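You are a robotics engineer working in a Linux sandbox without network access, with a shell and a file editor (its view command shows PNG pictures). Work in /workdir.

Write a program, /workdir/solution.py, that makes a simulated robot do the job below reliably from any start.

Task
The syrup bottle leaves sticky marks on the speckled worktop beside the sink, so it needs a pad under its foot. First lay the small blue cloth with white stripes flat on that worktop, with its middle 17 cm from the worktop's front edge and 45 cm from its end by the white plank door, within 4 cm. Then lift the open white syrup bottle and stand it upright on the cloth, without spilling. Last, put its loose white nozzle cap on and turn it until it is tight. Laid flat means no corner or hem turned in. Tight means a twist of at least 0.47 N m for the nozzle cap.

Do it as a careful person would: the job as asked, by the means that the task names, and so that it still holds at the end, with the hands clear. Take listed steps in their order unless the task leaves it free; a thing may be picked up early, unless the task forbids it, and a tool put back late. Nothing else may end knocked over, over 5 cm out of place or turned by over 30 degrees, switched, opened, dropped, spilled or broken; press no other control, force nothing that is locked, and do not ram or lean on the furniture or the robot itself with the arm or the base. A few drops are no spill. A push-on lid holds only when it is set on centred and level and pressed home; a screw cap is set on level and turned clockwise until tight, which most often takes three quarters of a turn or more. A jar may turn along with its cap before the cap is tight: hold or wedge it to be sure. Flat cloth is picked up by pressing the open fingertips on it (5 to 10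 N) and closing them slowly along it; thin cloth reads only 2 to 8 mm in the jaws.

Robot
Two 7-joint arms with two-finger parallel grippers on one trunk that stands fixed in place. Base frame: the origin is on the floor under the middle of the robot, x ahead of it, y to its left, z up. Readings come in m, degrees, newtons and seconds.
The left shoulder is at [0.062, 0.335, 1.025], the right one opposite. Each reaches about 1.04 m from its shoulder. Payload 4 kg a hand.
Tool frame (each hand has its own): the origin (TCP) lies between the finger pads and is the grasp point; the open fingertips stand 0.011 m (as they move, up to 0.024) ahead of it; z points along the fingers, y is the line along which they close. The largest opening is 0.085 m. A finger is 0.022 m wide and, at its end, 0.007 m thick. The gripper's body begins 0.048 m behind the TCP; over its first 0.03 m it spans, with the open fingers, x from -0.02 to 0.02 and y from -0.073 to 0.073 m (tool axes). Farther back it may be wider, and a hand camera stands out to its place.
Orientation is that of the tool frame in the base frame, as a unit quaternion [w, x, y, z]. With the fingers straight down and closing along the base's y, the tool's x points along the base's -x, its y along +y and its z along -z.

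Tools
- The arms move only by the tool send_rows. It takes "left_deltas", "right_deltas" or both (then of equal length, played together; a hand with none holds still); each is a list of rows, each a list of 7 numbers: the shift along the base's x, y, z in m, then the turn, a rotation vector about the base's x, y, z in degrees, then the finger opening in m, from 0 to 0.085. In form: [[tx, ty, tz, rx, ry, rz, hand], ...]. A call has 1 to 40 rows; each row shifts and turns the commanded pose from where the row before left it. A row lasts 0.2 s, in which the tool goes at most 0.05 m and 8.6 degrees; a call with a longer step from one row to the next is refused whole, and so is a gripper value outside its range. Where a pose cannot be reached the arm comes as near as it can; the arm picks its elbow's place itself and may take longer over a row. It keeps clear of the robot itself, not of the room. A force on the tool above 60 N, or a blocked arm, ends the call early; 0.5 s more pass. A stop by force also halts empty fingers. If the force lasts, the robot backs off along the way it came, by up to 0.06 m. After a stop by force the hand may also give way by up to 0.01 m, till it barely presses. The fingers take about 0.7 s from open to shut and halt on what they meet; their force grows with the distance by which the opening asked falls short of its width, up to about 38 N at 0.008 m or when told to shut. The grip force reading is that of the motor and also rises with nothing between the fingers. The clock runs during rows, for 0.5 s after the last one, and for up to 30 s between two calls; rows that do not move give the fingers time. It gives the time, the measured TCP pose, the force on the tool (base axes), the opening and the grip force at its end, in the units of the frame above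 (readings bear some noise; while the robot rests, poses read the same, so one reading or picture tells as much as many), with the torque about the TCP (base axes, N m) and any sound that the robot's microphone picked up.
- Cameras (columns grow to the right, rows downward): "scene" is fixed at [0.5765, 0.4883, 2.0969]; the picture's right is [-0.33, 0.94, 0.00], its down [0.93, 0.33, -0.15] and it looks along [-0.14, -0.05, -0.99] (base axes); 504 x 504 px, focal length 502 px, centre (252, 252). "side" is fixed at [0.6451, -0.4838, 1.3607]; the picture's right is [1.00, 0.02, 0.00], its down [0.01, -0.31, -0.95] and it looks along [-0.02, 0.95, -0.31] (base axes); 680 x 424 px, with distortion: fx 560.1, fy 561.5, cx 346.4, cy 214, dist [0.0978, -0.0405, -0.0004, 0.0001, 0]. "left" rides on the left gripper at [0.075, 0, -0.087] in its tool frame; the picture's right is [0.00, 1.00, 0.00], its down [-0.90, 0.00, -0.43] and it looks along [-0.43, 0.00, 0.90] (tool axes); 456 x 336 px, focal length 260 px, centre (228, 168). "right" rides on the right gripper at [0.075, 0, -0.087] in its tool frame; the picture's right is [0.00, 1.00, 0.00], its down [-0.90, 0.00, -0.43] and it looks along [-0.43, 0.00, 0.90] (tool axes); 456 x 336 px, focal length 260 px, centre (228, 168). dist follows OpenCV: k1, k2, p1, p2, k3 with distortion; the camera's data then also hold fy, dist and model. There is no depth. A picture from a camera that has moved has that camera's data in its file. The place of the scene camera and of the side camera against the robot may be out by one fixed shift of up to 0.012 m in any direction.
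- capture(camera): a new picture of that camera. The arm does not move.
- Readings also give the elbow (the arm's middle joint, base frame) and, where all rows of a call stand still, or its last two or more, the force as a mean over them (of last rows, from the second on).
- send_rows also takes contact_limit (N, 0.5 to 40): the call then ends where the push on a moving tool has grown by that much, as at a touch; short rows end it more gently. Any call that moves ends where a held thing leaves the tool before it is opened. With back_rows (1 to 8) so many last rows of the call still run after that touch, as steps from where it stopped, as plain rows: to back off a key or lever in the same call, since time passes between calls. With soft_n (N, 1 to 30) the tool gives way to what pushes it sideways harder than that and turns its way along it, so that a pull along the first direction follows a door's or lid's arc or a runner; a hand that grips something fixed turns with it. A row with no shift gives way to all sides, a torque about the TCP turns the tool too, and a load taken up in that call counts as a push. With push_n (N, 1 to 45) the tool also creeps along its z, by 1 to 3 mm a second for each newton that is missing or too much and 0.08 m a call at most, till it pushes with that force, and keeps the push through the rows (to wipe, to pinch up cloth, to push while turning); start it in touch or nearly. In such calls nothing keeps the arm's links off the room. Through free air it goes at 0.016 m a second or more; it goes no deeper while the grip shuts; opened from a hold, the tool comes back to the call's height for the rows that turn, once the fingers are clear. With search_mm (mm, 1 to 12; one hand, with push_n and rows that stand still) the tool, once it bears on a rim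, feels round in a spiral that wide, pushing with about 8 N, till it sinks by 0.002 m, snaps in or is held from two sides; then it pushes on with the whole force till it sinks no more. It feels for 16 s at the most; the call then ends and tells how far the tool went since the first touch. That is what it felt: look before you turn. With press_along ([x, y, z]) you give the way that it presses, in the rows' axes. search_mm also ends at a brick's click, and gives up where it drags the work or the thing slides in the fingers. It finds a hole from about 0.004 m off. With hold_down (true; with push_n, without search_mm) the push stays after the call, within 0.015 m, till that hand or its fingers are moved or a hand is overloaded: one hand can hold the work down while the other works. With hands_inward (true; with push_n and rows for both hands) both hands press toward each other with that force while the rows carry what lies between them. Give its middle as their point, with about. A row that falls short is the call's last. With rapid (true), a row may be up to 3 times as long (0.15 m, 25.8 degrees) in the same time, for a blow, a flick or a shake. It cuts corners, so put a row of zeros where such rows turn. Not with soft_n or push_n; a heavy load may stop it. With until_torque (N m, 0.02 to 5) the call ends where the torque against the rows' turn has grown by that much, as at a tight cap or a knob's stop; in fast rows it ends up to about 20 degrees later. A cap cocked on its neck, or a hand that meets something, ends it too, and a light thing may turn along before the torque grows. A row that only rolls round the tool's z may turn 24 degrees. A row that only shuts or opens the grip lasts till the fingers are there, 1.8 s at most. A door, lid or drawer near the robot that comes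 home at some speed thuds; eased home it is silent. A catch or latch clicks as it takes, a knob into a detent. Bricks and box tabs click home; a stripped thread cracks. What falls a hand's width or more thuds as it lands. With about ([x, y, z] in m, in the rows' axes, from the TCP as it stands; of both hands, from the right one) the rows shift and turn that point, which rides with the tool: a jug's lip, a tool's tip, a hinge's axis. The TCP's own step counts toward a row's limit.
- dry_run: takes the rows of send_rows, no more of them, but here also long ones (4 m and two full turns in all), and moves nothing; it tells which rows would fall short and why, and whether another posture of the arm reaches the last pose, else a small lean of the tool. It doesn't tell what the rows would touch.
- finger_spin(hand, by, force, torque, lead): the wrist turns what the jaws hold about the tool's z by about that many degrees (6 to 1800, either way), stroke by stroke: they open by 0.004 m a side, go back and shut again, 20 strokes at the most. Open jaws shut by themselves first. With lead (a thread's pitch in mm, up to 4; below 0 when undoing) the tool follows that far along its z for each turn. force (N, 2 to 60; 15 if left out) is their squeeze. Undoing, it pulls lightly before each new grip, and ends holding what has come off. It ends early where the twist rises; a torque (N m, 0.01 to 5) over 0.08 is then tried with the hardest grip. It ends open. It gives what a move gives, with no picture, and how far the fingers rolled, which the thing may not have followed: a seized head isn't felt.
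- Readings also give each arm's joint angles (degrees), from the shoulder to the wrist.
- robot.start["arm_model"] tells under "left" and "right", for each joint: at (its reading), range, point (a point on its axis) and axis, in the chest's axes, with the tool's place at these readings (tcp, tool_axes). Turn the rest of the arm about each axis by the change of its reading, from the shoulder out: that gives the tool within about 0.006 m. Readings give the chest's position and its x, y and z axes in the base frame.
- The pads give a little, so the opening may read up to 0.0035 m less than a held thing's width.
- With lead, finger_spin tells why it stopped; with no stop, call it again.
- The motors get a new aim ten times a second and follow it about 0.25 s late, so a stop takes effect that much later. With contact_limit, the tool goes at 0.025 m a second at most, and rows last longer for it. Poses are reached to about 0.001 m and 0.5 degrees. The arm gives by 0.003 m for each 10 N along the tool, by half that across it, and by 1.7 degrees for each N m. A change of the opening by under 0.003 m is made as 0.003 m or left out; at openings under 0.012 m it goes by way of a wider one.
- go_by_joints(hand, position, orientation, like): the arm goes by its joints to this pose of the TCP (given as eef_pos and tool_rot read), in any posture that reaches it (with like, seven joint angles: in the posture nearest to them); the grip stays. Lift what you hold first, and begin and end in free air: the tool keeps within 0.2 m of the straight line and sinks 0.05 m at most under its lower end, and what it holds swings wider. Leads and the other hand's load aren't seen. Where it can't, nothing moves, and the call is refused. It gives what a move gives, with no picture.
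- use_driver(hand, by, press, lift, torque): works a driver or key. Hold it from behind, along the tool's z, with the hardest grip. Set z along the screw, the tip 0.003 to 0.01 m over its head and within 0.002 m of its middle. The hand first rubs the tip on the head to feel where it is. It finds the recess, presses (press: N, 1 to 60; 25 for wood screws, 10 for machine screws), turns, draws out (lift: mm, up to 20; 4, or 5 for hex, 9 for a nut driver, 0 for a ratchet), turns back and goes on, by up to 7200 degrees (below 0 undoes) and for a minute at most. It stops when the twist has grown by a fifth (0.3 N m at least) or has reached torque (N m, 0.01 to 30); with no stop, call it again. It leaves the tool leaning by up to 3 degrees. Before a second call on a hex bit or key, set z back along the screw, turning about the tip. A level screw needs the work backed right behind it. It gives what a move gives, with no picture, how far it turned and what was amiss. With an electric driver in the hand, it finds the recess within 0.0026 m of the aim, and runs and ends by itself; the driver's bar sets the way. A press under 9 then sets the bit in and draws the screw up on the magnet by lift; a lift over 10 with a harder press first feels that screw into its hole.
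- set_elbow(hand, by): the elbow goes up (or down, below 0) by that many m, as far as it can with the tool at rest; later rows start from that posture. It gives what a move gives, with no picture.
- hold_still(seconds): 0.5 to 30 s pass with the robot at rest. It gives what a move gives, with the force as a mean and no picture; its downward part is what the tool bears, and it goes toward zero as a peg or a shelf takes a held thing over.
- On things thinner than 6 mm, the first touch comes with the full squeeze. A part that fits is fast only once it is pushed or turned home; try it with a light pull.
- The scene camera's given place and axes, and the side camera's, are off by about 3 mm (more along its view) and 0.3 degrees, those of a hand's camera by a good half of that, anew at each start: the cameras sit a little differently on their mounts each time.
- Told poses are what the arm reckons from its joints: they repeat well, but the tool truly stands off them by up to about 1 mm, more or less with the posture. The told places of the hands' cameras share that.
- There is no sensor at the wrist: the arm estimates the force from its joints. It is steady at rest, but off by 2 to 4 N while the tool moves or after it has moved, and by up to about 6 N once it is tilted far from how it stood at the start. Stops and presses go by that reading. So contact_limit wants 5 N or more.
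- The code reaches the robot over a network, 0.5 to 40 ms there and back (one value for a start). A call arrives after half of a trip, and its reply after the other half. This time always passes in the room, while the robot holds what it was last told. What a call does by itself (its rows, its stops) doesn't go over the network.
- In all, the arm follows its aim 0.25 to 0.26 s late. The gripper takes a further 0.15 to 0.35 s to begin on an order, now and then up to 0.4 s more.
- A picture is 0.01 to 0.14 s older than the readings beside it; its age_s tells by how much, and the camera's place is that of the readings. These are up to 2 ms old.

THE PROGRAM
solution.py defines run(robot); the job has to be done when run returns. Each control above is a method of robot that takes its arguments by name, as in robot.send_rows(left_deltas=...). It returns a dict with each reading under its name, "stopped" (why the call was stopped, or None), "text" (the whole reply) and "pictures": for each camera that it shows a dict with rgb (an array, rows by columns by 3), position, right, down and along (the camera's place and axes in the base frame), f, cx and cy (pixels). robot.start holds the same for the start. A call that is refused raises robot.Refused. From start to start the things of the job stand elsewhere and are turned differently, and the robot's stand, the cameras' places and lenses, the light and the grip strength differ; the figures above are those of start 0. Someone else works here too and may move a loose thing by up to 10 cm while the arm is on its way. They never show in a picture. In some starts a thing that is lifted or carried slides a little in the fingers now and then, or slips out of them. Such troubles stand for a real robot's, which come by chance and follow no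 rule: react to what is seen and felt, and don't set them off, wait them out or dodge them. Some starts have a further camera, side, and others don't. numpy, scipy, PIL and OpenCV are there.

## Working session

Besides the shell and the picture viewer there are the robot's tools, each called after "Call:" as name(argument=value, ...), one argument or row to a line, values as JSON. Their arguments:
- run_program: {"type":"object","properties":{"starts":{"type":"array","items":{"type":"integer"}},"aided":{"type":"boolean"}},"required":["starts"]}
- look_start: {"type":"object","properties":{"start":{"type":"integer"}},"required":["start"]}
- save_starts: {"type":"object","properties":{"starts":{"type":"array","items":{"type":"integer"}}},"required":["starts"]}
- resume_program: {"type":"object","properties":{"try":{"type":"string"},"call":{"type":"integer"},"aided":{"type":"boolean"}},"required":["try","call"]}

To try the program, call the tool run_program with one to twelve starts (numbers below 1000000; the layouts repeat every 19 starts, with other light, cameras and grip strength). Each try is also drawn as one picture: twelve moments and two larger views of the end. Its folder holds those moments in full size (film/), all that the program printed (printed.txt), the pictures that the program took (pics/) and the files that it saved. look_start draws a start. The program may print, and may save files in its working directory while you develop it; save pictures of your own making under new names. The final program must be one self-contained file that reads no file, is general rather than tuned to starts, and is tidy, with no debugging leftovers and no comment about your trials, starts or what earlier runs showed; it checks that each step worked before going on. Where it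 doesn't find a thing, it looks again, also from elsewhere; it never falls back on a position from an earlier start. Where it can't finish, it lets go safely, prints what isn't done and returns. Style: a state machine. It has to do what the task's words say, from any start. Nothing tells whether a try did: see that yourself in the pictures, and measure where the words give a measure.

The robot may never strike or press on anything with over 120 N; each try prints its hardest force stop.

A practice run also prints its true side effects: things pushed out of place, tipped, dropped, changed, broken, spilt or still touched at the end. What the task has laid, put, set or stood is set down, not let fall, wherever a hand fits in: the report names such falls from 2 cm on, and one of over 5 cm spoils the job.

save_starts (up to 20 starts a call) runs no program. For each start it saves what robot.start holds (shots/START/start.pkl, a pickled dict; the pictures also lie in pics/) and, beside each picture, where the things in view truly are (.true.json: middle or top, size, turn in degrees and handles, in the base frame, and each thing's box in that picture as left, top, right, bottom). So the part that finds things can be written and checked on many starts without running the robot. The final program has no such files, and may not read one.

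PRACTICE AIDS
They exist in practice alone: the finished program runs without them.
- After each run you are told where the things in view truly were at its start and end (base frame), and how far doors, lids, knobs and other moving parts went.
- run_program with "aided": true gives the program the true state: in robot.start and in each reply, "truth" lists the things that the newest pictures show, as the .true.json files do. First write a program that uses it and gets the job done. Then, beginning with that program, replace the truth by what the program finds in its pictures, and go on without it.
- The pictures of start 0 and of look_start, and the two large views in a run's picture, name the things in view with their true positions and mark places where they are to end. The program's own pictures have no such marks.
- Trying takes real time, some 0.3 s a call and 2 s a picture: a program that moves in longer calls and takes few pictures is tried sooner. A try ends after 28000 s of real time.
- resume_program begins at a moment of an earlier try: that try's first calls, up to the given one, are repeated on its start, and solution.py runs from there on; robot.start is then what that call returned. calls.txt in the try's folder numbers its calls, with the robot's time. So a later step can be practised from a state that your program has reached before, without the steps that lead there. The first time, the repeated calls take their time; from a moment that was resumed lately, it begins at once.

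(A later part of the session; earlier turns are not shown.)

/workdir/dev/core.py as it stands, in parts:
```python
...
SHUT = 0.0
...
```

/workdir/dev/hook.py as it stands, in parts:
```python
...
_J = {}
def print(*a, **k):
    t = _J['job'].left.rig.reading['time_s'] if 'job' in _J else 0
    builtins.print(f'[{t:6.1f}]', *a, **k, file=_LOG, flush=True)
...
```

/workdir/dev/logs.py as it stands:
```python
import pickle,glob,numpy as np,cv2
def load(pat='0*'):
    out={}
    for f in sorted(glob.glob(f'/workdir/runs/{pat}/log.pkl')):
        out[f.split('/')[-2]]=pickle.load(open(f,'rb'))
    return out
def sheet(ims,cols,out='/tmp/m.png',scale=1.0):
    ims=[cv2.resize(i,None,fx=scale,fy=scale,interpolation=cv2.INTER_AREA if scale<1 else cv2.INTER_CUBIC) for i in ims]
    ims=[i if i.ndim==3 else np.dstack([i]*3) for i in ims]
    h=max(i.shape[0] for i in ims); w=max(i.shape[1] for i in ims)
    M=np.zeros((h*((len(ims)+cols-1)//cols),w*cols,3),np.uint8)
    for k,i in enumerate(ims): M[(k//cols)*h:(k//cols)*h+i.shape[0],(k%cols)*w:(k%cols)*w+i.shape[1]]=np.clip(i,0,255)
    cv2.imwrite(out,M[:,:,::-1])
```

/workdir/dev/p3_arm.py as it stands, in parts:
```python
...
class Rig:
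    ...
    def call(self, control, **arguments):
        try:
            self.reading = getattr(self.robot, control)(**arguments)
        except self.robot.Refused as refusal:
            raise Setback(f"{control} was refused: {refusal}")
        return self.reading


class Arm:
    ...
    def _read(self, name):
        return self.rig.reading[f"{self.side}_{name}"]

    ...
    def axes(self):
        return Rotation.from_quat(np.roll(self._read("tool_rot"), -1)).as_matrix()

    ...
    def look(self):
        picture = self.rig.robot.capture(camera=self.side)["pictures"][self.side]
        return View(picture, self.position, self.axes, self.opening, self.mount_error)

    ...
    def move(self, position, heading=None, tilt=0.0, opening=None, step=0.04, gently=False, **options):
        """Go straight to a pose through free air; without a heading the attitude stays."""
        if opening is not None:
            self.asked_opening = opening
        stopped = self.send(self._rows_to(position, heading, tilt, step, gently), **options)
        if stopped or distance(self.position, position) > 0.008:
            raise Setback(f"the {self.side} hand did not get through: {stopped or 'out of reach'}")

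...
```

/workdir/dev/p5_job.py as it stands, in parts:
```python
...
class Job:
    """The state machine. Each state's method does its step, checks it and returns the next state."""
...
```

```bash
cd /workdir/runs; for s in 11 17; do echo == $s; grep -v 'look joints\|look twists' 030_start$s/log.txt | sed -n '/INJECT/,$p' | cut -c1-260 | head -60; done
```

```text
== 11
[ 132.6] INJECT after grip_cap
[ 137.3] GRIP_CAP: injected slip
[ 137.3] RECOVER | look# 26 cloth [[0.5492, 0.3714], 87, True, True] bottle [[0.5489, 0.3711], 59, False] cap [[0.5303, 0.2113], None] floor 0.9099 w 0.0
[ 146.6] FIND_THINGS | look# 26 cloth [[0.5492, 0.3714], 87, True, True] bottle [[0.5489, 0.3711], 59, False] cap [[0.5303, 0.2113], None] floor 0.9099 w 0.0852
[ 148.2]    look 26 {'cloth': ([0.548, 0.371, 0.911], None, None), 'bottle': ([0.549, 0.37, 0.984], -122.0, 0), 'cap': ([0.476, 0.223, 0.923], 74.0, 109)}
[ 151.0]    look 27 {'cloth': ([0.548, 0.371, 0.911], None, None), 'bottle': ([0.549, 0.37, 0.984], -122.0, 0), 'cap': ([0.476, 0.223, 0.923], 74.0, 109)}
[ 153.5]    look 28 {'cloth': ([0.548, 0.371, 0.911], None, None), 'bottle': ([0.549, 0.37, 0.984], -122.0, 0), 'cap': ([0.476, 0.223, 0.923], 74.0, 109)}
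[ 153.5] CHOOSE_STEP | look# 29 cloth [[0.5492, 0.3714], 87, True, True] bottle [[0.5485, 0.3715], 58, False] cap [[0.4973, 0.2173], 346] floor 0.9099 w 0.0852
[ 156.8]    look 29 {'cloth': ([0.548, 0.371, 0.911], None, None), 'bottle': ([0.549, 0.37, 0.984], -122.0, 0), 'cap': ([0.476, 0.223, 0.923], 74.0, 109)}
[ 156.8] STAND_CAP_UP | look# 30 cloth [[0.5485, 0.3702], 85, True, True] bottle [[0.5485, 0.3715], 58, False] cap [[0.4973, 0.2173], 346] floor 0.9099 w 0.0852
[ 156.8] TURN_TOPPLED_CAP | look# 30 cloth [[0.5485, 0.3702], 85, True, True] bottle [[0.5485, 0.3715], 58, False] cap [[0.4973, 0.2173], 346] floor 0.9099 w 0.0852
[ 160.2]    look 30 {'cloth': ([0.548, 0.371, 0.911], None, None), 'bottle': ([0.549, 0.37, 0.984], -122.0, 0), 'cap': ([0.476, 0.223, 0.923], 74.0, 109)}
[ 163.1]    look 31 {'cloth': ([0.548, 0.371, 0.911], None, None), 'bottle': ([0.549, 0.37, 0.984], -122.0, 0), 'cap': ([0.476, 0.223, 0.923], 74.0, 109)}
[ 163.1] TURN_TOPPLED_CAP: the cap is no longer where it was
[ 163.1] RECOVER | look# 32 cloth [[0.5485, 0.3702], 85, True, True] bottle [[0.5485, 0.3715], 58, False] cap [[0.4973, 0.2173], 346] floor 0.9099 w 0.0604
[ 170.1] FIND_THINGS | look# 32 cloth [[0.5485, 0.3702], 85, True, True] bottle [[0.5485, 0.3715], 58, False] cap [[0.4973, 0.2173], 346] floor 0.9099 w 0.0852
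[ 172.1]    look 32 {'cloth': ([0.548, 0.371, 0.911], None, None), 'bottle': ([0.549, 0.37, 0.984], -122.0, 0), 'cap': ([0.476, 0.223, 0.923], 74.0, 109)}
[ 175.7]    look 33 {'cloth': ([0.548, 0.371, 0.911], None, None), 'bottle': ([0.549, 0.37, 0.984], -122.0, 0), 'cap': ([0.476, 0.223, 0.923], 74.0, 109)}
[ 175.7] CHOOSE_STEP | look# 34 cloth [[0.5485, 0.3702], 85, True, True] bottle [[0.5487, 0.3709], 58, False] cap [[0.4973, 0.2173], 346] floor 0.9099 w 0.0852
[ 178.2]    look 34 {'cloth': ([0.548, 0.371, 0.911], None, None), 'bottle': ([0.549, 0.37, 0.984], -122.0, 0), 'cap': ([0.476, 0.223, 0.923], 74.0, 109)}
[ 178.2] STAND_CAP_UP | look# 35 cloth [[0.5487, 0.371], 90, True, True] bottle [[0.5487, 0.3709], 58, False] cap [[0.4973, 0.2173], 346] floor 0.9099 w 0.0852
[ 178.2] TURN_TOPPLED_CAP | look# 35 cloth [[0.5487, 0.371], 90, True, True] bottle [[0.5487, 0.3709], 58, False] cap [[0.4973, 0.2173], 346] floor 0.9099 w 0.0852
[ 181.0]    look 35 {'cloth': ([0.548, 0.371, 0.911], None, None), 'bottle': ([0.549, 0.37, 0.984], -122.0, 0), 'cap': ([0.476, 0.223, 0.923], 74.0, 109)}
[ 183.3]    look 36 {'cloth': ([0.548, 0.371, 0.911], None, None), 'bottle': ([0.549, 0.37, 0.984], -122.0, 0), 'cap': ([0.476, 0.223, 0.923], 74.0, 109)}
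[ 197.4]    touch True 0.8
[ 206.0] FIND_THINGS | look# 37 cloth [[0.5487, 0.371], 90, True, True] bottle [[0.5487, 0.3709], 58, False] cap [[0.5957, 0.1973], None] floor 0.9099 w 0.0852
[ 207.8]    look 37 {'cloth': ([0.548, 0.371, 0.911], None, None), 'bottle': ([0.549, 0.37, 0.984], -122.0, 0), 'cap': ([0.575, 0.191, 0.923], 97.0, 109)}
[ 210.1]    look 38 {'cloth': ([0.548, 0.371, 0.911], None, None), 'bottle': ([0.549, 0.37, 0.984], -122.0, 0), 'cap': ([0.575, 0.191, 0.923], 97.0, 109)}
[ 210.1] CHOOSE_STEP | look# 39 cloth [[0.5487, 0.371], 90, True, True] bottle [[0.5491, 0.3709], 58, False] cap [[0.5967, 0.1953], 9] floor 0.9099 w 0.0852
[ 212.9]    look 39 {'cloth': ([0.548, 0.371, 0.911], None, None), 'bottle': ([0.549, 0.37, 0.984], -122.0, 0), 'cap': ([0.575, 0.191, 0.923], 97.0, 109)}
[ 212.9] STAND_CAP_UP | look# 40 cloth [[0.5487, 0.371], 90, True, True] bottle [[0.5491, 0.3709], 58, False] cap [[0.5967, 0.1953], 9] floor 0.9099 w 0.0852
[ 217.1]    look 40 {'cloth': ([0.548, 0.371, 0.911], None, None), 'bottle': ([0.549, 0.37, 0.984], -122.0, 0), 'cap': ([0.575, 0.191, 0.923], 97.0, 109)}
[ 219.2]    look 41 {'cloth': ([0.548, 0.371, 0.911], None, None), 'bottle': ([0.549, 0.37, 0.984], -122.0, 0), 'cap': ([0.575, 0.191, 0.923], 97.0, 109)}
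[ 233.9]    ! send_rows ['heard: thud', 'stopped in row 6 (left hand): the held thing left the tool; the commanded pose is now the measured one']
[ 233.9] STAND_CAP_UP: the left hand did not get through: stopped in row 6 (left hand): the held thing left the tool; the commanded pose is now the measured one
[ 233.9] RECOVER | look# 42 cloth [[0.5487, 0.371], 90, True, True] bottle [[0.5491, 0.3709], 58, False] cap [[0.5967, 0.1953], 9] floor 0.9099 w 0.0
[ 241.3] FIND_THINGS | look# 42 cloth [[0.5487, 0.371], 90, True, True] bottle [[0.5491, 0.3709], 58, False] cap [[0.5967, 0.1953], 9] floor 0.9099 w 0.0852
[ 243.1]    look 42 {'cloth': ([0.548, 0.371, 0.911], None, None), 'bottle': ([0.549, 0.37, 0.984], -122.0, 0), 'cap': ([0.724, 0.098, 0.924], 59.0, 105)}
[ 245.6]    look 43 {'cloth': ([0.548, 0.371, 0.911], None, None), 'bottle': ([0.549, 0.37, 0.984], -122.0, 0), 'cap': ([0.724, 0.098, 0.924], 59.0, 105)}
[ 250.8]    look 44 {'cloth': ([0.548, 0.371, 0.911], None, None), 'bottle': ([0.549, 0.37, 0.984], -122.0, 0), 'cap': ([0.724, 0.098, 0.924], 59.0, 105)}
[ 254.6]    look 45 {'cloth': ([0.548, 0.371, 0.911], None, None), 'bottle': ([0.549, 0.37, 0.984], -122.0, 0), 'cap': ([0.724, 0.098, 0.924], 59.0, 105)}
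[ 256.0]    look 46 {'cloth': ([0.548, 0.371, 0.911], None, None), 'bottle': ([0.549, 0.37, 0.984], -122.0, 0), 'cap': ([0.724, 0.098, 0.924], 59.0, 105)}
[ 259.4]    look 47 {'cloth': ([0.548, 0.371, 0.911], None, None), 'bottle': ([0.549, 0.37, 0.984], -122.0, 0), 'cap': ([0.724, 0.098, 0.924], 59.0, 105)}
[ 259.4] CHOOSE_STEP | look# 48 cloth [[0.5487, 0.371], 90, True, True] bottle [[0.5489, 0.3711], 59, False] cap [[0.706, 0.111], 146] floor 0.9099 w 0.0852
[ 263.4]    look 48 {'cloth': ([0.548, 0.371, 0.911], None, None), 'bottle': ([0.549, 0.37, 0.984], -122.0, 0), 'cap': ([0.724, 0.098, 0.924], 59.0, 105)}
[ 263.4] STAND_CAP_UP | look# 49 cloth [[0.5485, 0.3702], 85, True, True] bottle [[0.5489, 0.3711], 59, False] cap [[0.706, 0.111], 146] floor 0.9099 w 0.0852
[ 263.4] TURN_TOPPLED_CAP | look# 49 cloth [[0.5485, 0.3702], 85, True, True] bottle [[0.5489, 0.3711], 59, False] cap [[0.706, 0.111], 146] floor 0.9099 w 0.0852
[ 268.9]    look 49 {'cloth': ([0.548, 0.371, 0.911], None, None), 'bottle': ([0.549, 0.37, 0.984], -122.0, 0), 'cap': ([0.724, 0.098, 0.924], 59.0, 105)}
[ 271.0]    look 50 {'cloth': ([0.548, 0.371, 0.911], None, None), 'bottle': ([0.549, 0.37, 0.984], -122.0, 0), 'cap': ([0.724, 0.098, 0.924], 59.0, 105)}
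[ 282.3]    ! send_rows ['left hand out of reach, approached as far as the arm can: row 11 (row 11: joint 4, 6 at its end (1 is at the s']
[ 282.3]    !joints [11, 56, -11, 2, -3, 118, 72]
[ 282.3] TURN_TOPPLED_CAP: the left hand did not get through: out of reach
[ 282.3] RECOVER | look# 51 cloth [[0.5485, 0.3702], 85, True, True] bottle [[0.5489, 0.3711], 59, False] cap [[0.706, 0.111], 146] floor 0.9099 w 0.034
[ 283.0]    !joints [11, 56, -11, 2, -3, 118, 72]
[ 293.1]    ! send_rows ['stopped in row 4 (left hand): the held thing left the tool; the commanded pose is now the measured one']
[ 293.1] RECOVER: the left hand did not get through: stopped in row 4 (left hand): the held thing left the tool; the commanded pose is now the measured one
[ 293.1] RECOVER | look# 51 cloth [[0.5485, 0.3702], 85, True, True] bottle [[0.5489, 0.3711], 59, False] cap [[0.706, 0.111], 146] floor 0.9099 w 0.024
[ 301.7] FIND_THINGS | look# 51 cloth [[0.5485, 0.3702], 85, True, True] bottle [[0.5489, 0.3711], 59, False] cap [[0.706, 0.111], 146] floor 0.9099 w 0.0852
[ 303.8]    look 51 {'cloth': ([0.548, 0.371, 0.911], None, None), 'bottle': ([0.549, 0.37, 0.984], -122.0, 0), 'cap': ([0.757, 0.146, 0.923], 56.0, 109)}
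[ 308.1]    look 52 {'cloth': ([0.548, 0.371, 0.911], None, None), 'bottle': ([0.549, 0.37, 0.984], -122.0, 0), 'cap': ([0.757, 0.146, 0.923], 56.0, 109)}
== 17
[ 122.3] INJECT after hold_bottle
[ 123.4]    ! send_rows ['heard: thud']
[ 124.9] HOLD_BOTTLE: injected slip
[ 124.9] RECOVER | look# 23 cloth [[0.4928, 0.3682], 87, True, True] bottle [[0.4941, 0.3663], 59, False] cap [[0.4804, 0.2089], None] floor 0.9097 w 0.0
[ 145.1] FIND_THINGS | look# 23 cloth [[0.4928, 0.3682], 87, True, True] bottle [[0.4941, 0.3663], 59, False] cap [[0.4804, 0.2089], None] floor 0.9097 w 0.0853
[ 146.4]    look 23 {'cloth': ([0.494, 0.369, 0.911], None, None), 'bottle': ([0.494, 0.367, 0.984], -123.0, 0), 'cap': ([0.408, 0.519, 0.923], 89.0, 109)}
[ 148.6]    look 24 {'cloth': ([0.494, 0.369, 0.911], None, None), 'bottle': ([0.494, 0.367, 0.984], -123.0, 0), 'cap': ([0.408, 0.519, 0.923], 89.0, 109)}
[ 153.9]    look 25 {'cloth': ([0.494, 0.369, 0.911], None, None), 'bottle': ([0.494, 0.367, 0.984], -123.0, 0), 'cap': ([0.408, 0.519, 0.923], 89.0, 109)}
[ 157.6]    look 26 {'cloth': ([0.494, 0.369, 0.911], None, None), 'bottle': ([0.494, 0.367, 0.984], -123.0, 0), 'cap': ([0.408, 0.519, 0.923], 89.0, 109)}
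[ 159.1]    look 27 {'cloth': ([0.494, 0.369, 0.911], None, None), 'bottle': ([0.494, 0.367, 0.984], -123.0, 0), 'cap': ([0.408, 0.519, 0.923], 89.0, 109)}
[ 161.9]    look 28 {'cloth': ([0.494, 0.369, 0.911], None, None), 'bottle': ([0.494, 0.367, 0.984], -123.0, 0), 'cap': ([0.408, 0.519, 0.923], 89.0, 109)}
[ 161.9] CHOOSE_STEP | look# 29 cloth [[0.4928, 0.3682], 87, True, True] bottle [[0.4941, 0.3667], 58, False] cap [[0.385, 0.514], 191] floor 0.9097 w 0.0853
[ 165.0]    look 29 {'cloth': ([0.494, 0.369, 0.911], None, None), 'bottle': ([0.494, 0.367, 0.984], -123.0, 0), 'cap': ([0.408, 0.519, 0.923], 89.0, 109)}
[ 165.0] STAND_CAP_UP | look# 30 cloth [[0.4932, 0.3676], 88, True, True] bottle [[0.4941, 0.3667], 58, False] cap [[0.385, 0.514], 191] floor 0.9097 w 0.0853
[ 165.0] TURN_TOPPLED_CAP | look# 30 cloth [[0.4932, 0.3676], 88, True, True] bottle [[0.4941, 0.3667], 58, False] cap [[0.385, 0.514], 191] floor 0.9097 w 0.0853
[ 168.8]    look 30 {'cloth': ([0.494, 0.369, 0.911], None, None), 'bottle': ([0.494, 0.367, 0.984], -123.0, 0), 'cap': ([0.408, 0.519, 0.923], 89.0, 109)}
[ 170.9]    look 31 {'cloth': ([0.494, 0.369, 0.911], None, None), 'bottle': ([0.494, 0.367, 0.984], -123.0, 0), 'cap': ([0.408, 0.519, 0.923], 89.0, 109)}
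[ 188.7]    ! send_rows ['stopped in row 6 (left hand): the held thing left the tool; the commanded pose is now the measured one']
[ 189.7]    touch True 32.8
[ 203.7] FIND_THINGS | look# 32 cloth [[0.4932, 0.3676], 88, True, True] bottle [[0.4941, 0.3667], 58, False] cap [[0.531, 0.6197], None] floor 0.9097 w 0.0848
[ 205.7]    look 32 {'cloth': ([0.494, 0.369, 0.911], None, None), 'bottle': ([0.494, 0.367, 0.984], -123.0, 0), 'cap': ([0.514, 0.623, 0.923], -106.0, 109)}
[ 209.7]    look 33 {'cloth': ([0.494, 0.369, 0.911], None, None), 'bottle': ([0.494, 0.367, 0.984], -123.0, 0), 'cap': ([0.514, 0.623, 0.923], -106.0, 109)}
[ 209.7] CHOOSE_STEP | look# 34 cloth [[0.4932, 0.3676], 88, True, True] bottle [[0.4943, 0.3673], 58, False] cap [[0.533, 0.6247], 11] floor 0.9097 w 0.0848
[ 212.6]    look 34 {'cloth': ([0.494, 0.369, 0.911], None, None), 'bottle': ([0.494, 0.367, 0.984], -123.0, 0), 'cap': ([0.514, 0.623, 0.923], -106.0, 109)}
[ 212.6] STAND_CAP_UP | look# 35 cloth [[0.493, 0.3682], 0, True, True] bottle [[0.4943, 0.3673], 58, False] cap [[0.533, 0.6247], 11] floor 0.9097 w 0.0848
[ 216.8]    look 35 {'cloth': ([0.494, 0.369, 0.911], None, None), 'bottle': ([0.494, 0.367, 0.984], -123.0, 0), 'cap': ([0.514, 0.623, 0.923], -106.0, 109)}
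[ 219.1]    look 36 {'cloth': ([0.494, 0.369, 0.911], None, None), 'bottle': ([0.494, 0.367, 0.984], -123.0, 0), 'cap': ([0.514, 0.623, 0.923], -106.0, 109)}
[ 235.7]    ! send_rows ['stopped in row 1 (left hand): the held thing left the tool; the commanded pose is now the measured one']
[ 235.7] STAND_CAP_UP: the left hand did not get through: stopped in row 1 (left hand): the held thing left the tool; the commanded pose is now the measured one
[ 235.7] RECOVER | look# 37 cloth [[0.493, 0.3682], 0, True, True] bottle [[0.4943, 0.3673], 58, False] cap [[0.533, 0.6247], 11] floor 0.9097 w 0.0
[ 240.7]    !joints [-31, 40, -1, 24, 1, 116, 90]
[ 246.7] FIND_THINGS | look# 37 cloth [[0.493, 0.3682], 0, True, True] bottle [[0.4943, 0.3673], 58, False] cap [[0.533, 0.6247], 11] floor 0.9097 w 0.0853
[ 248.8]    look 37 {'cloth': ([0.494, 0.369, 0.911], None, None), 'bottle': ([0.494, 0.367, 0.984], -123.0, 0), 'cap': ([0.549, 0.61, 0.923], -164.0, 109)}
[ 251.3]    look 38 {'cloth': ([0.494, 0.369, 0.911], None, None), 'bottle': ([0.494, 0.367, 0.984], -123.0, 0), 'cap': ([0.549, 0.61, 0.923], -164.0, 109)}
[ 251.3] CHOOSE_STEP | look# 39 cloth [[0.493, 0.3682], 0, True, True] bottle [[0.4941, 0.3669], 58, False] cap [[0.538, 0.6267], 123] floor 0.9097 w 0.0853
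[ 254.1]    look 39 {'cloth': ([0.494, 0.369, 0.911], None, None), 'bottle': ([0.494, 0.367, 0.984], -123.0, 0), 'cap': ([0.549, 0.61, 0.923], -164.0, 109)}
[ 254.1] STAND_CAP_UP | look# 40 cloth [[0.4945, 0.3675], 0, True, True] bottle [[0.4941, 0.3669], 58, False] cap [[0.538, 0.6267], 123] floor 0.9097 w 0.0853
[ 254.1] TURN_TOPPLED_CAP | look# 40 cloth [[0.4945, 0.3675], 0, True, True] bottle [[0.4941, 0.3669], 58, False] cap [[0.538, 0.6267], 123] floor 0.9097 w 0.0853
[ 258.3]    look 40 {'cloth': ([0.494, 0.369, 0.911], None, None), 'bottle': ([0.494, 0.367, 0.984], -123.0, 0), 'cap': ([0.549, 0.61, 0.923], -164.0, 109)}
[ 260.6]    look 41 {'cloth': ([0.494, 0.369, 0.911], None, None), 'bottle': ([0.494, 0.367, 0.984], -123.0, 0), 'cap': ([0.549, 0.61, 0.923], -164.0, 109)}
[ 278.6]    touch True 0.6
[ 292.5] FIND_THINGS | look# 42 cloth [[0.4945, 0.3675], 0, True, True] bottle [[0.4941, 0.3669], 58, False] cap [[0.5426, 0.6316], None] floor 0.9097 w 0.0848
[ 295.4]    look 42 {'cloth': ([0.494, 0.369, 0.911], None, None), 'bottle': ([0.494, 0.367, 0.984], -123.0, 0), 'cap': ([0.523, 0.629, 0.923], 79.0, 109)}
[ 298.8]    look 43 {'cloth': ([0.494, 0.369, 0.911], None, None), 'bottle': ([0.494, 0.367, 0.984], -123.0, 0), 'cap': ([0.523, 0.629, 0.923], 79.0, 109)}
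[ 298.8] CHOOSE_STEP | look# 44 cloth [[0.4945, 0.3675], 0, True, True] bottle [[0.4941, 0.3669], 57, False] cap [[0.5426, 0.6316], 9] floor 0.9097 w 0.0848
[ 302.6]    look 44 {'cloth': ([0.494, 0.369, 0.911], None, None), 'bottle': ([0.494, 0.367, 0.984], -123.0, 0), 'cap': ([0.523, 0.629, 0.923], 79.0, 109)}
[ 302.6] STAND_CAP_UP | look# 45 cloth [[0.4929, 0.3662], 87, True, True] bottle [[0.4941, 0.3669], 57, False] cap [[0.5426, 0.6316], 9] floor 0.9097 w 0.0848
[ 307.5]    look 45 {'cloth': ([0.494, 0.369, 0.911], None, None), 'bottle': ([0.494, 0.367, 0.984], -123.0, 0), 'cap': ([0.523, 0.629, 0.923], 79.0, 109)}
[ 310.6]    look 46 {'cloth': ([0.494, 0.369, 0.911], None, None), 'bottle': ([0.494, 0.367, 0.984], -123.0, 0), 'cap': ([0.523, 0.629, 0.923], 79.0, 109)}
[ 318.1]    ! send_rows ['heard: thud', 'stopped in row 13 (left hand): the held thing left the tool; the commanded pose is now the measured one']
[ 323.0]    ! go_by_joints ['heard: thud, thud, thud, thud']
[ 332.4]    touch True -1.7
[ 338.6]    ! send_rows ['left hand out of reach, approached as far as the arm can: row 3 (row 3: joint 6 at its end (1 is at the should']
[ 338.6]    !joints [-32, 44, -1, 18, 1, 118, 90]
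[ 343.6] FIND_THINGS | look# 47 cloth [[0.4929, 0.3662], 87, True, True] bottle [[0.4941, 0.3669], 57, False] cap [[0.5455, 0.6268], None] floor 0.9097 w 0.0853
[ 345.9]    look 47 {'cloth': ([0.494, 0.369, 0.911], None, None), 'bottle': ([0.494, 0.367, 0.984], -123.0, 0), 'cap': ([0.523, 0.629, 0.923], 79.0, 109)}
[ 350.2]    look 48 {'cloth': ([0.494, 0.369, 0.911], None, None), 'bottle': ([0.494, 0.367, 0.984], -123.0, 0), 'cap': ([0.523, 0.629, 0.923], 79.0, 109)}
[ 354.3]    look 49 {'cloth': ([0.494, 0.369, 0.911], None, None), 'bottle': ([0.494, 0.367, 0.984], -123.0, 0), 'cap': ([0.523, 0.629, 0.923], 79.0, 109)}
[ 358.1]    look 50 {'cloth': ([0.494, 0.369, 0.911], None, None), 'bottle': ([0.494, 0.367, 0.984], -123.0, 0), 'cap': ([0.523, 0.629, 0.923], 79.0, 109)}
[ 359.4]    look 51 {'cloth': ([0.494, 0.369, 0.911], None, None), 'bottle': ([0.494, 0.367, 0.984], -123.0, 0), 'cap': ([0.523, 0.629, 0.923], 79.0, 109)}
```

```bash
cd /workdir/runs; ls 030_start17 | head; awk 'NR>=95 && NR<=135' 030_start17/calls.txt | cut -c1-170; grep -i 'slip\|slid' 030_start17/*.txt | head -20 | cut -c1-300
```

```text
calls.txt
film
film.png
log.pkl
log.txt
pics
printed.txt
solution.py
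95 141.8 s send_rows
96 143.8 s go_by_joints
97 145.1 s send_rows
98 146.4 s send_rows
99 146.4 s capture
100 147.8 s send_rows
101 148.6 s send_rows
102 148.6 s capture
103 149.7 s send_rows
104 153.9 s send_rows
105 153.9 s capture
106 157.6 s send_rows
107 157.6 s capture
108 159.1 s send_rows
109 159.1 s capture
110 161.2 s send_rows
111 161.9 s send_rows
112 161.9 s capture
113 163.0 s send_rows
114 165.0 s send_rows
115 165.0 s capture
116 167.5 s send_rows
117 168.8 s send_rows
118 168.8 s capture
119 170.9 s send_rows
120 170.9 s capture
121 172.4 s send_rows
122 174.3 s send_rows
123 175.4 s send_rows
124 178.1 s send_rows
125 184.6 s send_rows
126 186.6 s send_rows
127 187.3 s send_rows
128 188.7 s send_rows
129 189.7 s send_rows
130 191.4 s send_rows
131 193.5 s send_rows
132 194.6 s send_rows
133 195.7 s send_rows
134 203.7 s go_by_joints
135 205.7 s send_rows
030_start17/log.txt:[  33.0] SLIDE_CLOTH | look# 6 cloth [[0.7036, 0.3463], 87, True, True] bottle [[0.6428, 0.5056], -44, False] cap [[0.479, 0.2097], None] floor 0.9097 w 0.0853
030_start17/log.txt:[ 124.9] HOLD_BOTTLE: injected slip
```

```bash
cd /workdir/dev && cat > x_creep.py <<'EOF'
def run(robot):
    job = _J['job'] = Job(robot); arm = job.left; arm.asked_opening = SHUT
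    def see():
        arm.look(); t = _J['truth']['nozzle cap']
        print('in hand', np.round(arm.axes.T @ (np.array(t['centre']) - arm.position) * 1000, 1), t.get('yaw'), t.get('tilt'), 'w', arm.opening, arm._read('grasp_force'))
    try:
        print(arm.position, arm.angles); see()
        arm.move(arm.position + [0, 0, 0.02], step=0.01); see()
        for _ in range(10):
            arm.rig.call('hold_still', seconds=2); see()
    except Exception: print(traceback.format_exc())
    finally: pickle.dump(_DATA, open('log.pkl', 'wb'))
EOF
cat > x_model.py <<'EOF'
_MODEL = None
EOF
python3 - <<'EOF'
import pickle
d=pickle.load(open('/workdir/shots/19/start.pkl','rb')); print(d.keys())
EOF
grep -n "resume\|arm_model" /workdir/dev/x_spill*.py /workdir/dev/exp_twist.py | head
```

```text
dict_keys(['stopped', 'text', 'time_s', 'left_eef_pos', 'left_tool_rot', 'left_force', 'left_ft_torque', 'left_gripper_width', 'left_grasp_force', 'left_joint angles', 'left_elbow', 'right_eef_pos', 'right_tool_rot', 'right_force', 'right_ft_torque', 'right_gripper_width', 'right_grasp_force', 'right_joint angles', 'right_elbow', 'chest position', 'chest axes', 'pictures', 'arm_model'])
```

```bash
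cd /workdir/dev && head -c 900 x_spill7.py; echo; cat x_capslip.py | head -20
```

```text
import numpy as np, cv2
def run(robot):
    f=open('log.txt','w')
    def tint(tag):
        r=robot.capture(camera='scene'); p=r['pictures']['scene']
        P=np.array([[0.545+dx,0.47+dy,0.911] for dx in np.arange(-.06,.06,.003) for dy in np.arange(-.06,.06,.003)])-np.array(p['position'])
        z=P@p['along']; u=(p['cx']+p['f']*(P@p['right'])/z).astype(int); v=(p['cy']+p['f']*(P@p['down'])/z).astype(int)
        c=np.asarray(p['rgb'],float)[v,u]; lg=np.log(c+8); m=(lg[:,2]-lg[:,1]>0.2)
        r2=robot.capture(camera='left'); im=np.log(np.asarray(r2['pictures']['left']['rgb'],float)+8).reshape(-1,3); m2=(im[:,2]-im[:,1]>0.25)&(im[:,2]>4)
        r3=robot.capture(camera='right'); im3=np.log(np.asarray(r3['pictures']['right']['rgb'],float)+8).reshape(-1,3); m3=(im3[:,2]-im3[:,1]>0.25)&(im3[:,2]>4)
        print(tag,'scene',m.sum(),np.median(lg[m,0]-lg[m,1]) if m.any() else None,'left',

def run(robot):
    _truth(robot.start)
    job = _J['job'] = Job(robot)
    try:
        job.measure_worktop(); job.worktop.height=0.91; job.assess(); job.locate_cloth()
        home=job.cap.copy()
        for k in range(5):
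            try:
                job.take_cap(); print('taken')
                a=job.left
                a.rise(job.floor+job.SAFE_HEIGHT); print('risen', a.opening)
                for d in ([0,.12,0],[0,-.12,0],[0,.12,0],[0,-.12,0]):
                    a.move(a.position+d,step=0.02); print('moved', a.opening)
                    a.look()
                job.stand_cap(home)
            except Setback as s:
                print('setback',s,job.left.position); job.left.set_opening(0.06); job.left.stay(5); job.look_down(home,0.33)
    except GiveUp as g: print(g)
    except Exception: print(traceback.format_exc()); raise
```

```bash
cd /workdir/dev && cat > ../solution.py <<'EOF'
import numpy as np, pickle
from scipy.spatial.transform import Rotation
def run(robot):
    f = open('log.txt', 'w'); pics = []
    def see(r, tag=''):
        c = robot.capture(camera='left'); pics.append(c['pictures']['left']['rgb'])
        t = [x for x in c['truth'] if x['name'] == 'nozzle cap']
        M = Rotation.from_quat(np.roll(r['left_tool_rot'], -1)).as_matrix(); p = np.array(r['left_eef_pos'])
        print(tag, r['time_s'], p, r['stopped'], [(np.round(M.T @ (np.array(x['centre']) - p) * 1000, 1).tolist(), x.get('yaw'), x.get('tilt')) for x in t], r['left_gripper_width'], r['left_grasp_force'], file=f, flush=True)
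    see(robot.start)
    see(robot.send_rows(left_deltas=[[0, 0, 0.01, 0, 0, 0, 0]] * 2))
    for _ in range(10): see(robot.hold_still(seconds=2))
    pickle.dump(pics, open('pics.pkl', 'wb'))
EOF
```

```text
(no output)
```

Call:
resume_program(
  try="030_start17",
  call=123,
  aided=true,
)

```text
start 17: the program ran to its end; ended at 202 s after 23 calls; force stops 0; side effects: syrup strawberry/cap is still touched; picture: runs/031_start17/film.png
truly, at the start (base frame, m): dish cloth middle [0.703, 0.347, 0.911], its own corners [[0.641, 0.415, 0.913], [0.639, 0.29, 0.912], [0.763, 0.282, 0.911], [0.765, 0.407, 0.912]], 100% lying open; left counter worktop top [0.638, 0.468, 0.91], turned -90.0 degrees; syrup bottle middle [0.644, 0.506, 0.983], turned -43.0 degrees; nozzle cap middle [0.48, 0.21, 0.94], turned 90.0 degrees; tap spout middle [0.8, -0.179, 1.182], turned to 0.0 degrees (shut 0.0, open 60.0)
truly, at the end (base frame, m): dish cloth middle [0.494, 0.369, 0.911], its own corners [[0.431, 0.437, 0.913], [0.429, 0.311, 0.912], [0.553, 0.303, 0.911], [0.556, 0.429, 0.912]], 100% lying open; left counter worktop top [0.638, 0.468, 0.91], turned -90.0 degrees; syrup bottle middle [0.494, 0.367, 0.984], turned -123.0 degrees; nozzle cap middle [0.409, 0.518, 0.943], turned 89.0 degrees; tap spout middle [0.8, -0.179, 1.182], turned to 0.0 degrees (shut 0.0, open 60.0)
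truly, parts that move: tap spout turns from 0 (shut) to 60 (open) degrees: 0 at the start, 0 to 0 on the way, 0 at the end
```

```bash
cd /workdir/runs/031_start17; cat log.txt; cd /workdir/dev; python3 -c "
from logs import *
p=pickle.load(open('/workdir/runs/031_start17/pics.pkl','rb'))
sheet([np.asarray(p[i]) for i in (0,1,6,11)],2)"
```

```text
 175.4 [0.3845 0.5137 0.9397] None [([24.8, 0.4, 16.8], 89.0, 109)] 0.034 32.5
 176.5 [0.3846 0.5137 0.9598] None [([24.7, 0.4, 16.9], 89.0, 109)] 0.034 32.0
 179.0 [0.3846 0.5137 0.9596] None [([23.8, 0.2, 17.7], 89.0, 109)] 0.034 32.3
 181.5 [0.3846 0.5137 0.9596] None [([24.7, 0.4, 17.7], 89.0, 109)] 0.034 31.9
 184.0 [0.3846 0.5137 0.9596] None [([24.7, 0.4, 17.7], 89.0, 109)] 0.034 31.6
 186.6 [0.3846 0.5137 0.9596] None [([23.8, 0.2, 17.7], 89.0, 109)] 0.034 32.5
 189.1 [0.3846 0.5137 0.9595] None [([23.8, 0.2, 17.6], 89.0, 109)] 0.034 33.0
 191.6 [0.3846 0.5137 0.9596] None [([24.7, 0.4, 16.7], 89.0, 109)] 0.034 32.5
 194.1 [0.3846 0.5137 0.9595] None [([24.7, 0.4, 17.6], 89.0, 109)] 0.034 32.3
 196.6 [0.3846 0.5137 0.9595] None [([24.7, 0.4, 17.6], 89.0, 109)] 0.034 32.3
 199.1 [0.3846 0.5137 0.9596] None [([24.7, 0.4, 16.7], 89.0, 109)] 0.034 32.6
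 201.6 [0.3846 0.5137 0.9596] None [([24.7, 0.4, 16.7], 89.0, 109)] 0.034 32.5
```

View /tmp/m.png

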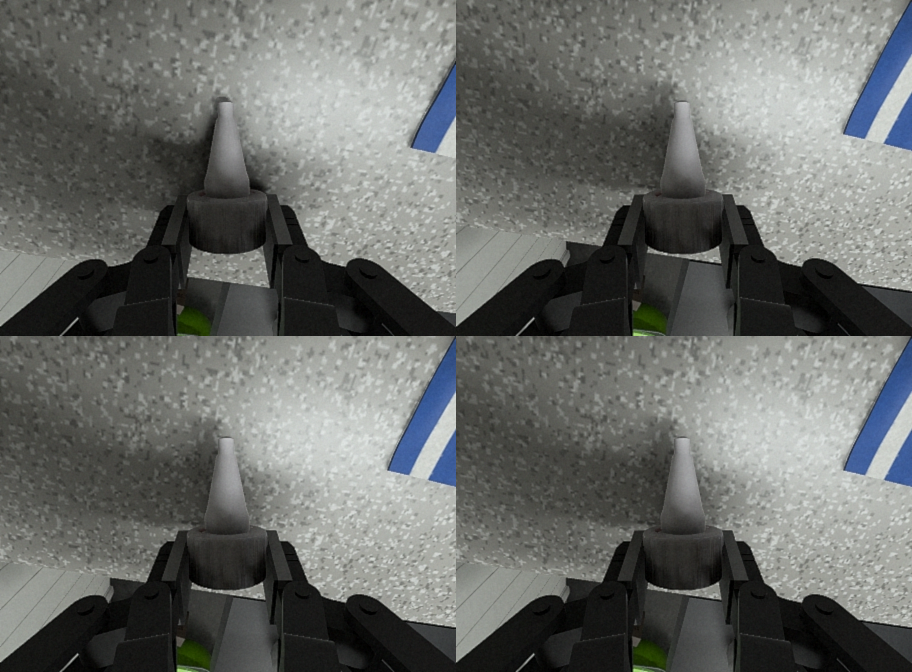

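```bash
cd /workdir/dev && cat > ../solution.py <<'EOF'
import numpy as np, pickle
from scipy.spatial.transform import Rotation
def run(robot):
    f = open('log.txt', 'w'); pics = []
    def see(r, tag=''):
        c = robot.capture(camera='left'); pics.append(c['pictures']['left']['rgb'])
        t = [x for x in c['truth'] if x['name'] == 'nozzle cap']
        M = Rotation.from_quat(np.roll(r['left_tool_rot'], -1)).as_matrix(); p = np.array(r['left_eef_pos'])
        print(tag, r['time_s'], p, r['stopped'], [(np.round(M.T @ (np.array(x['centre']) - p) * 1000, 1).tolist(), x.get('yaw'), x.get('tilt')) for x in t], r['left_gripper_width'], r['left_grasp_force'], file=f, flush=True)
        return r['left_gripper_width'] > 0.02
    see(robot.start)
    see(robot.send_rows(left_deltas=[[0, 0, 0.02, 0, 0, 0, 0]] * 3))
    for k in range(6):
        s = (-1) ** k
        if not see(robot.send_rows(left_deltas=[[0.03 * s, 0.015 * s, 0, 0, 0, 6 * s, 0]] * 5)): break
        if not see(robot.send_rows(left_deltas=[[0, 0, 0.03 * s, 0, 0, 0, 0]] * 3)): break
    pickle.dump(pics, open('pics.pkl', 'wb'))
EOF
```

```text
(no output)
```

Call:
resume_program(
  try="030_start17",
  call=123,
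  aided=true,
)

```text
start 17: the program ran to its end; ended at 185 s after 13 calls; force stops 0; side effects: none; picture: runs/032_start17/film.png
truly, at the start (base frame, m): dish cloth middle [0.703, 0.347, 0.911], its own corners [[0.641, 0.415, 0.913], [0.639, 0.29, 0.912], [0.763, 0.282, 0.911], [0.765, 0.407, 0.912]], 100% lying open; left counter worktop top [0.638, 0.468, 0.91], turned -90.0 degrees; syrup bottle middle [0.644, 0.506, 0.983], turned -43.0 degrees; nozzle cap middle [0.48, 0.21, 0.94], turned 90.0 degrees; tap spout middle [0.8, -0.179, 1.182], turned to 0.0 degrees (shut 0.0, open 60.0)
truly, at the end (base frame, m): dish cloth middle [0.494, 0.369, 0.911], its own corners [[0.431, 0.437, 0.913], [0.429, 0.311, 0.912], [0.553, 0.303, 0.911], [0.556, 0.429, 0.912]], 100% lying open; left counter worktop top [0.638, 0.468, 0.91], turned -90.0 degrees; syrup bottle middle [0.494, 0.367, 0.984], turned -123.0 degrees; nozzle cap middle [0.514, 0.574, 0.923], turned 98.0 degrees; tap spout middle [0.8, -0.179, 1.182], turned to 0.0 degrees (shut 0.0, open 60.0)
truly, parts that move: tap spout turns from 0 (shut) to 60 (open) degrees: 0 at the start, 0 to 0 on the way, 0 at the end
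```

```bash
cd /workdir/runs; ls | tail -2; cat $(ls -d 03*_start17 | tail -1)/log.txt
```

```text
031_start17
032_start17
 175.4 [0.3845 0.5137 0.9397] None [([24.8, 0.4, 16.8], 89.0, 109)] 0.034 32.5
 176.6 [0.3847 0.5141 0.9995] None [([23.8, -0.4, 16.6], 89.0, 109)] 0.034 32.3
 178.8 [0.5342 0.5893 0.9991] None [([24.5, 0.3, 17.1], 119.0, 110)] 0.034 32.3
 180.7 [0.5348 0.5896 1.0891] None [([24.6, -0.5, 17.0], 119.0, 110)] 0.034 31.9
 182.2 [0.3842 0.5142 1.0894] None [([24.3, -0.3, 17.4], 89.0, 110)] 0.034 32.2
 183.5 [0.3848 0.5143 0.999 ] None [([24.6, 0.0, 17.0], 89.0, 110)] 0.034 32.7
 184.8 [0.5289 0.586  0.9984] stopped in row 5 (left hand): the held thing left the tool; the commanded pose is now the measured one [([-18.7, -0.5, 75.5], 98.0, 109)] 0.0135 2.1
```

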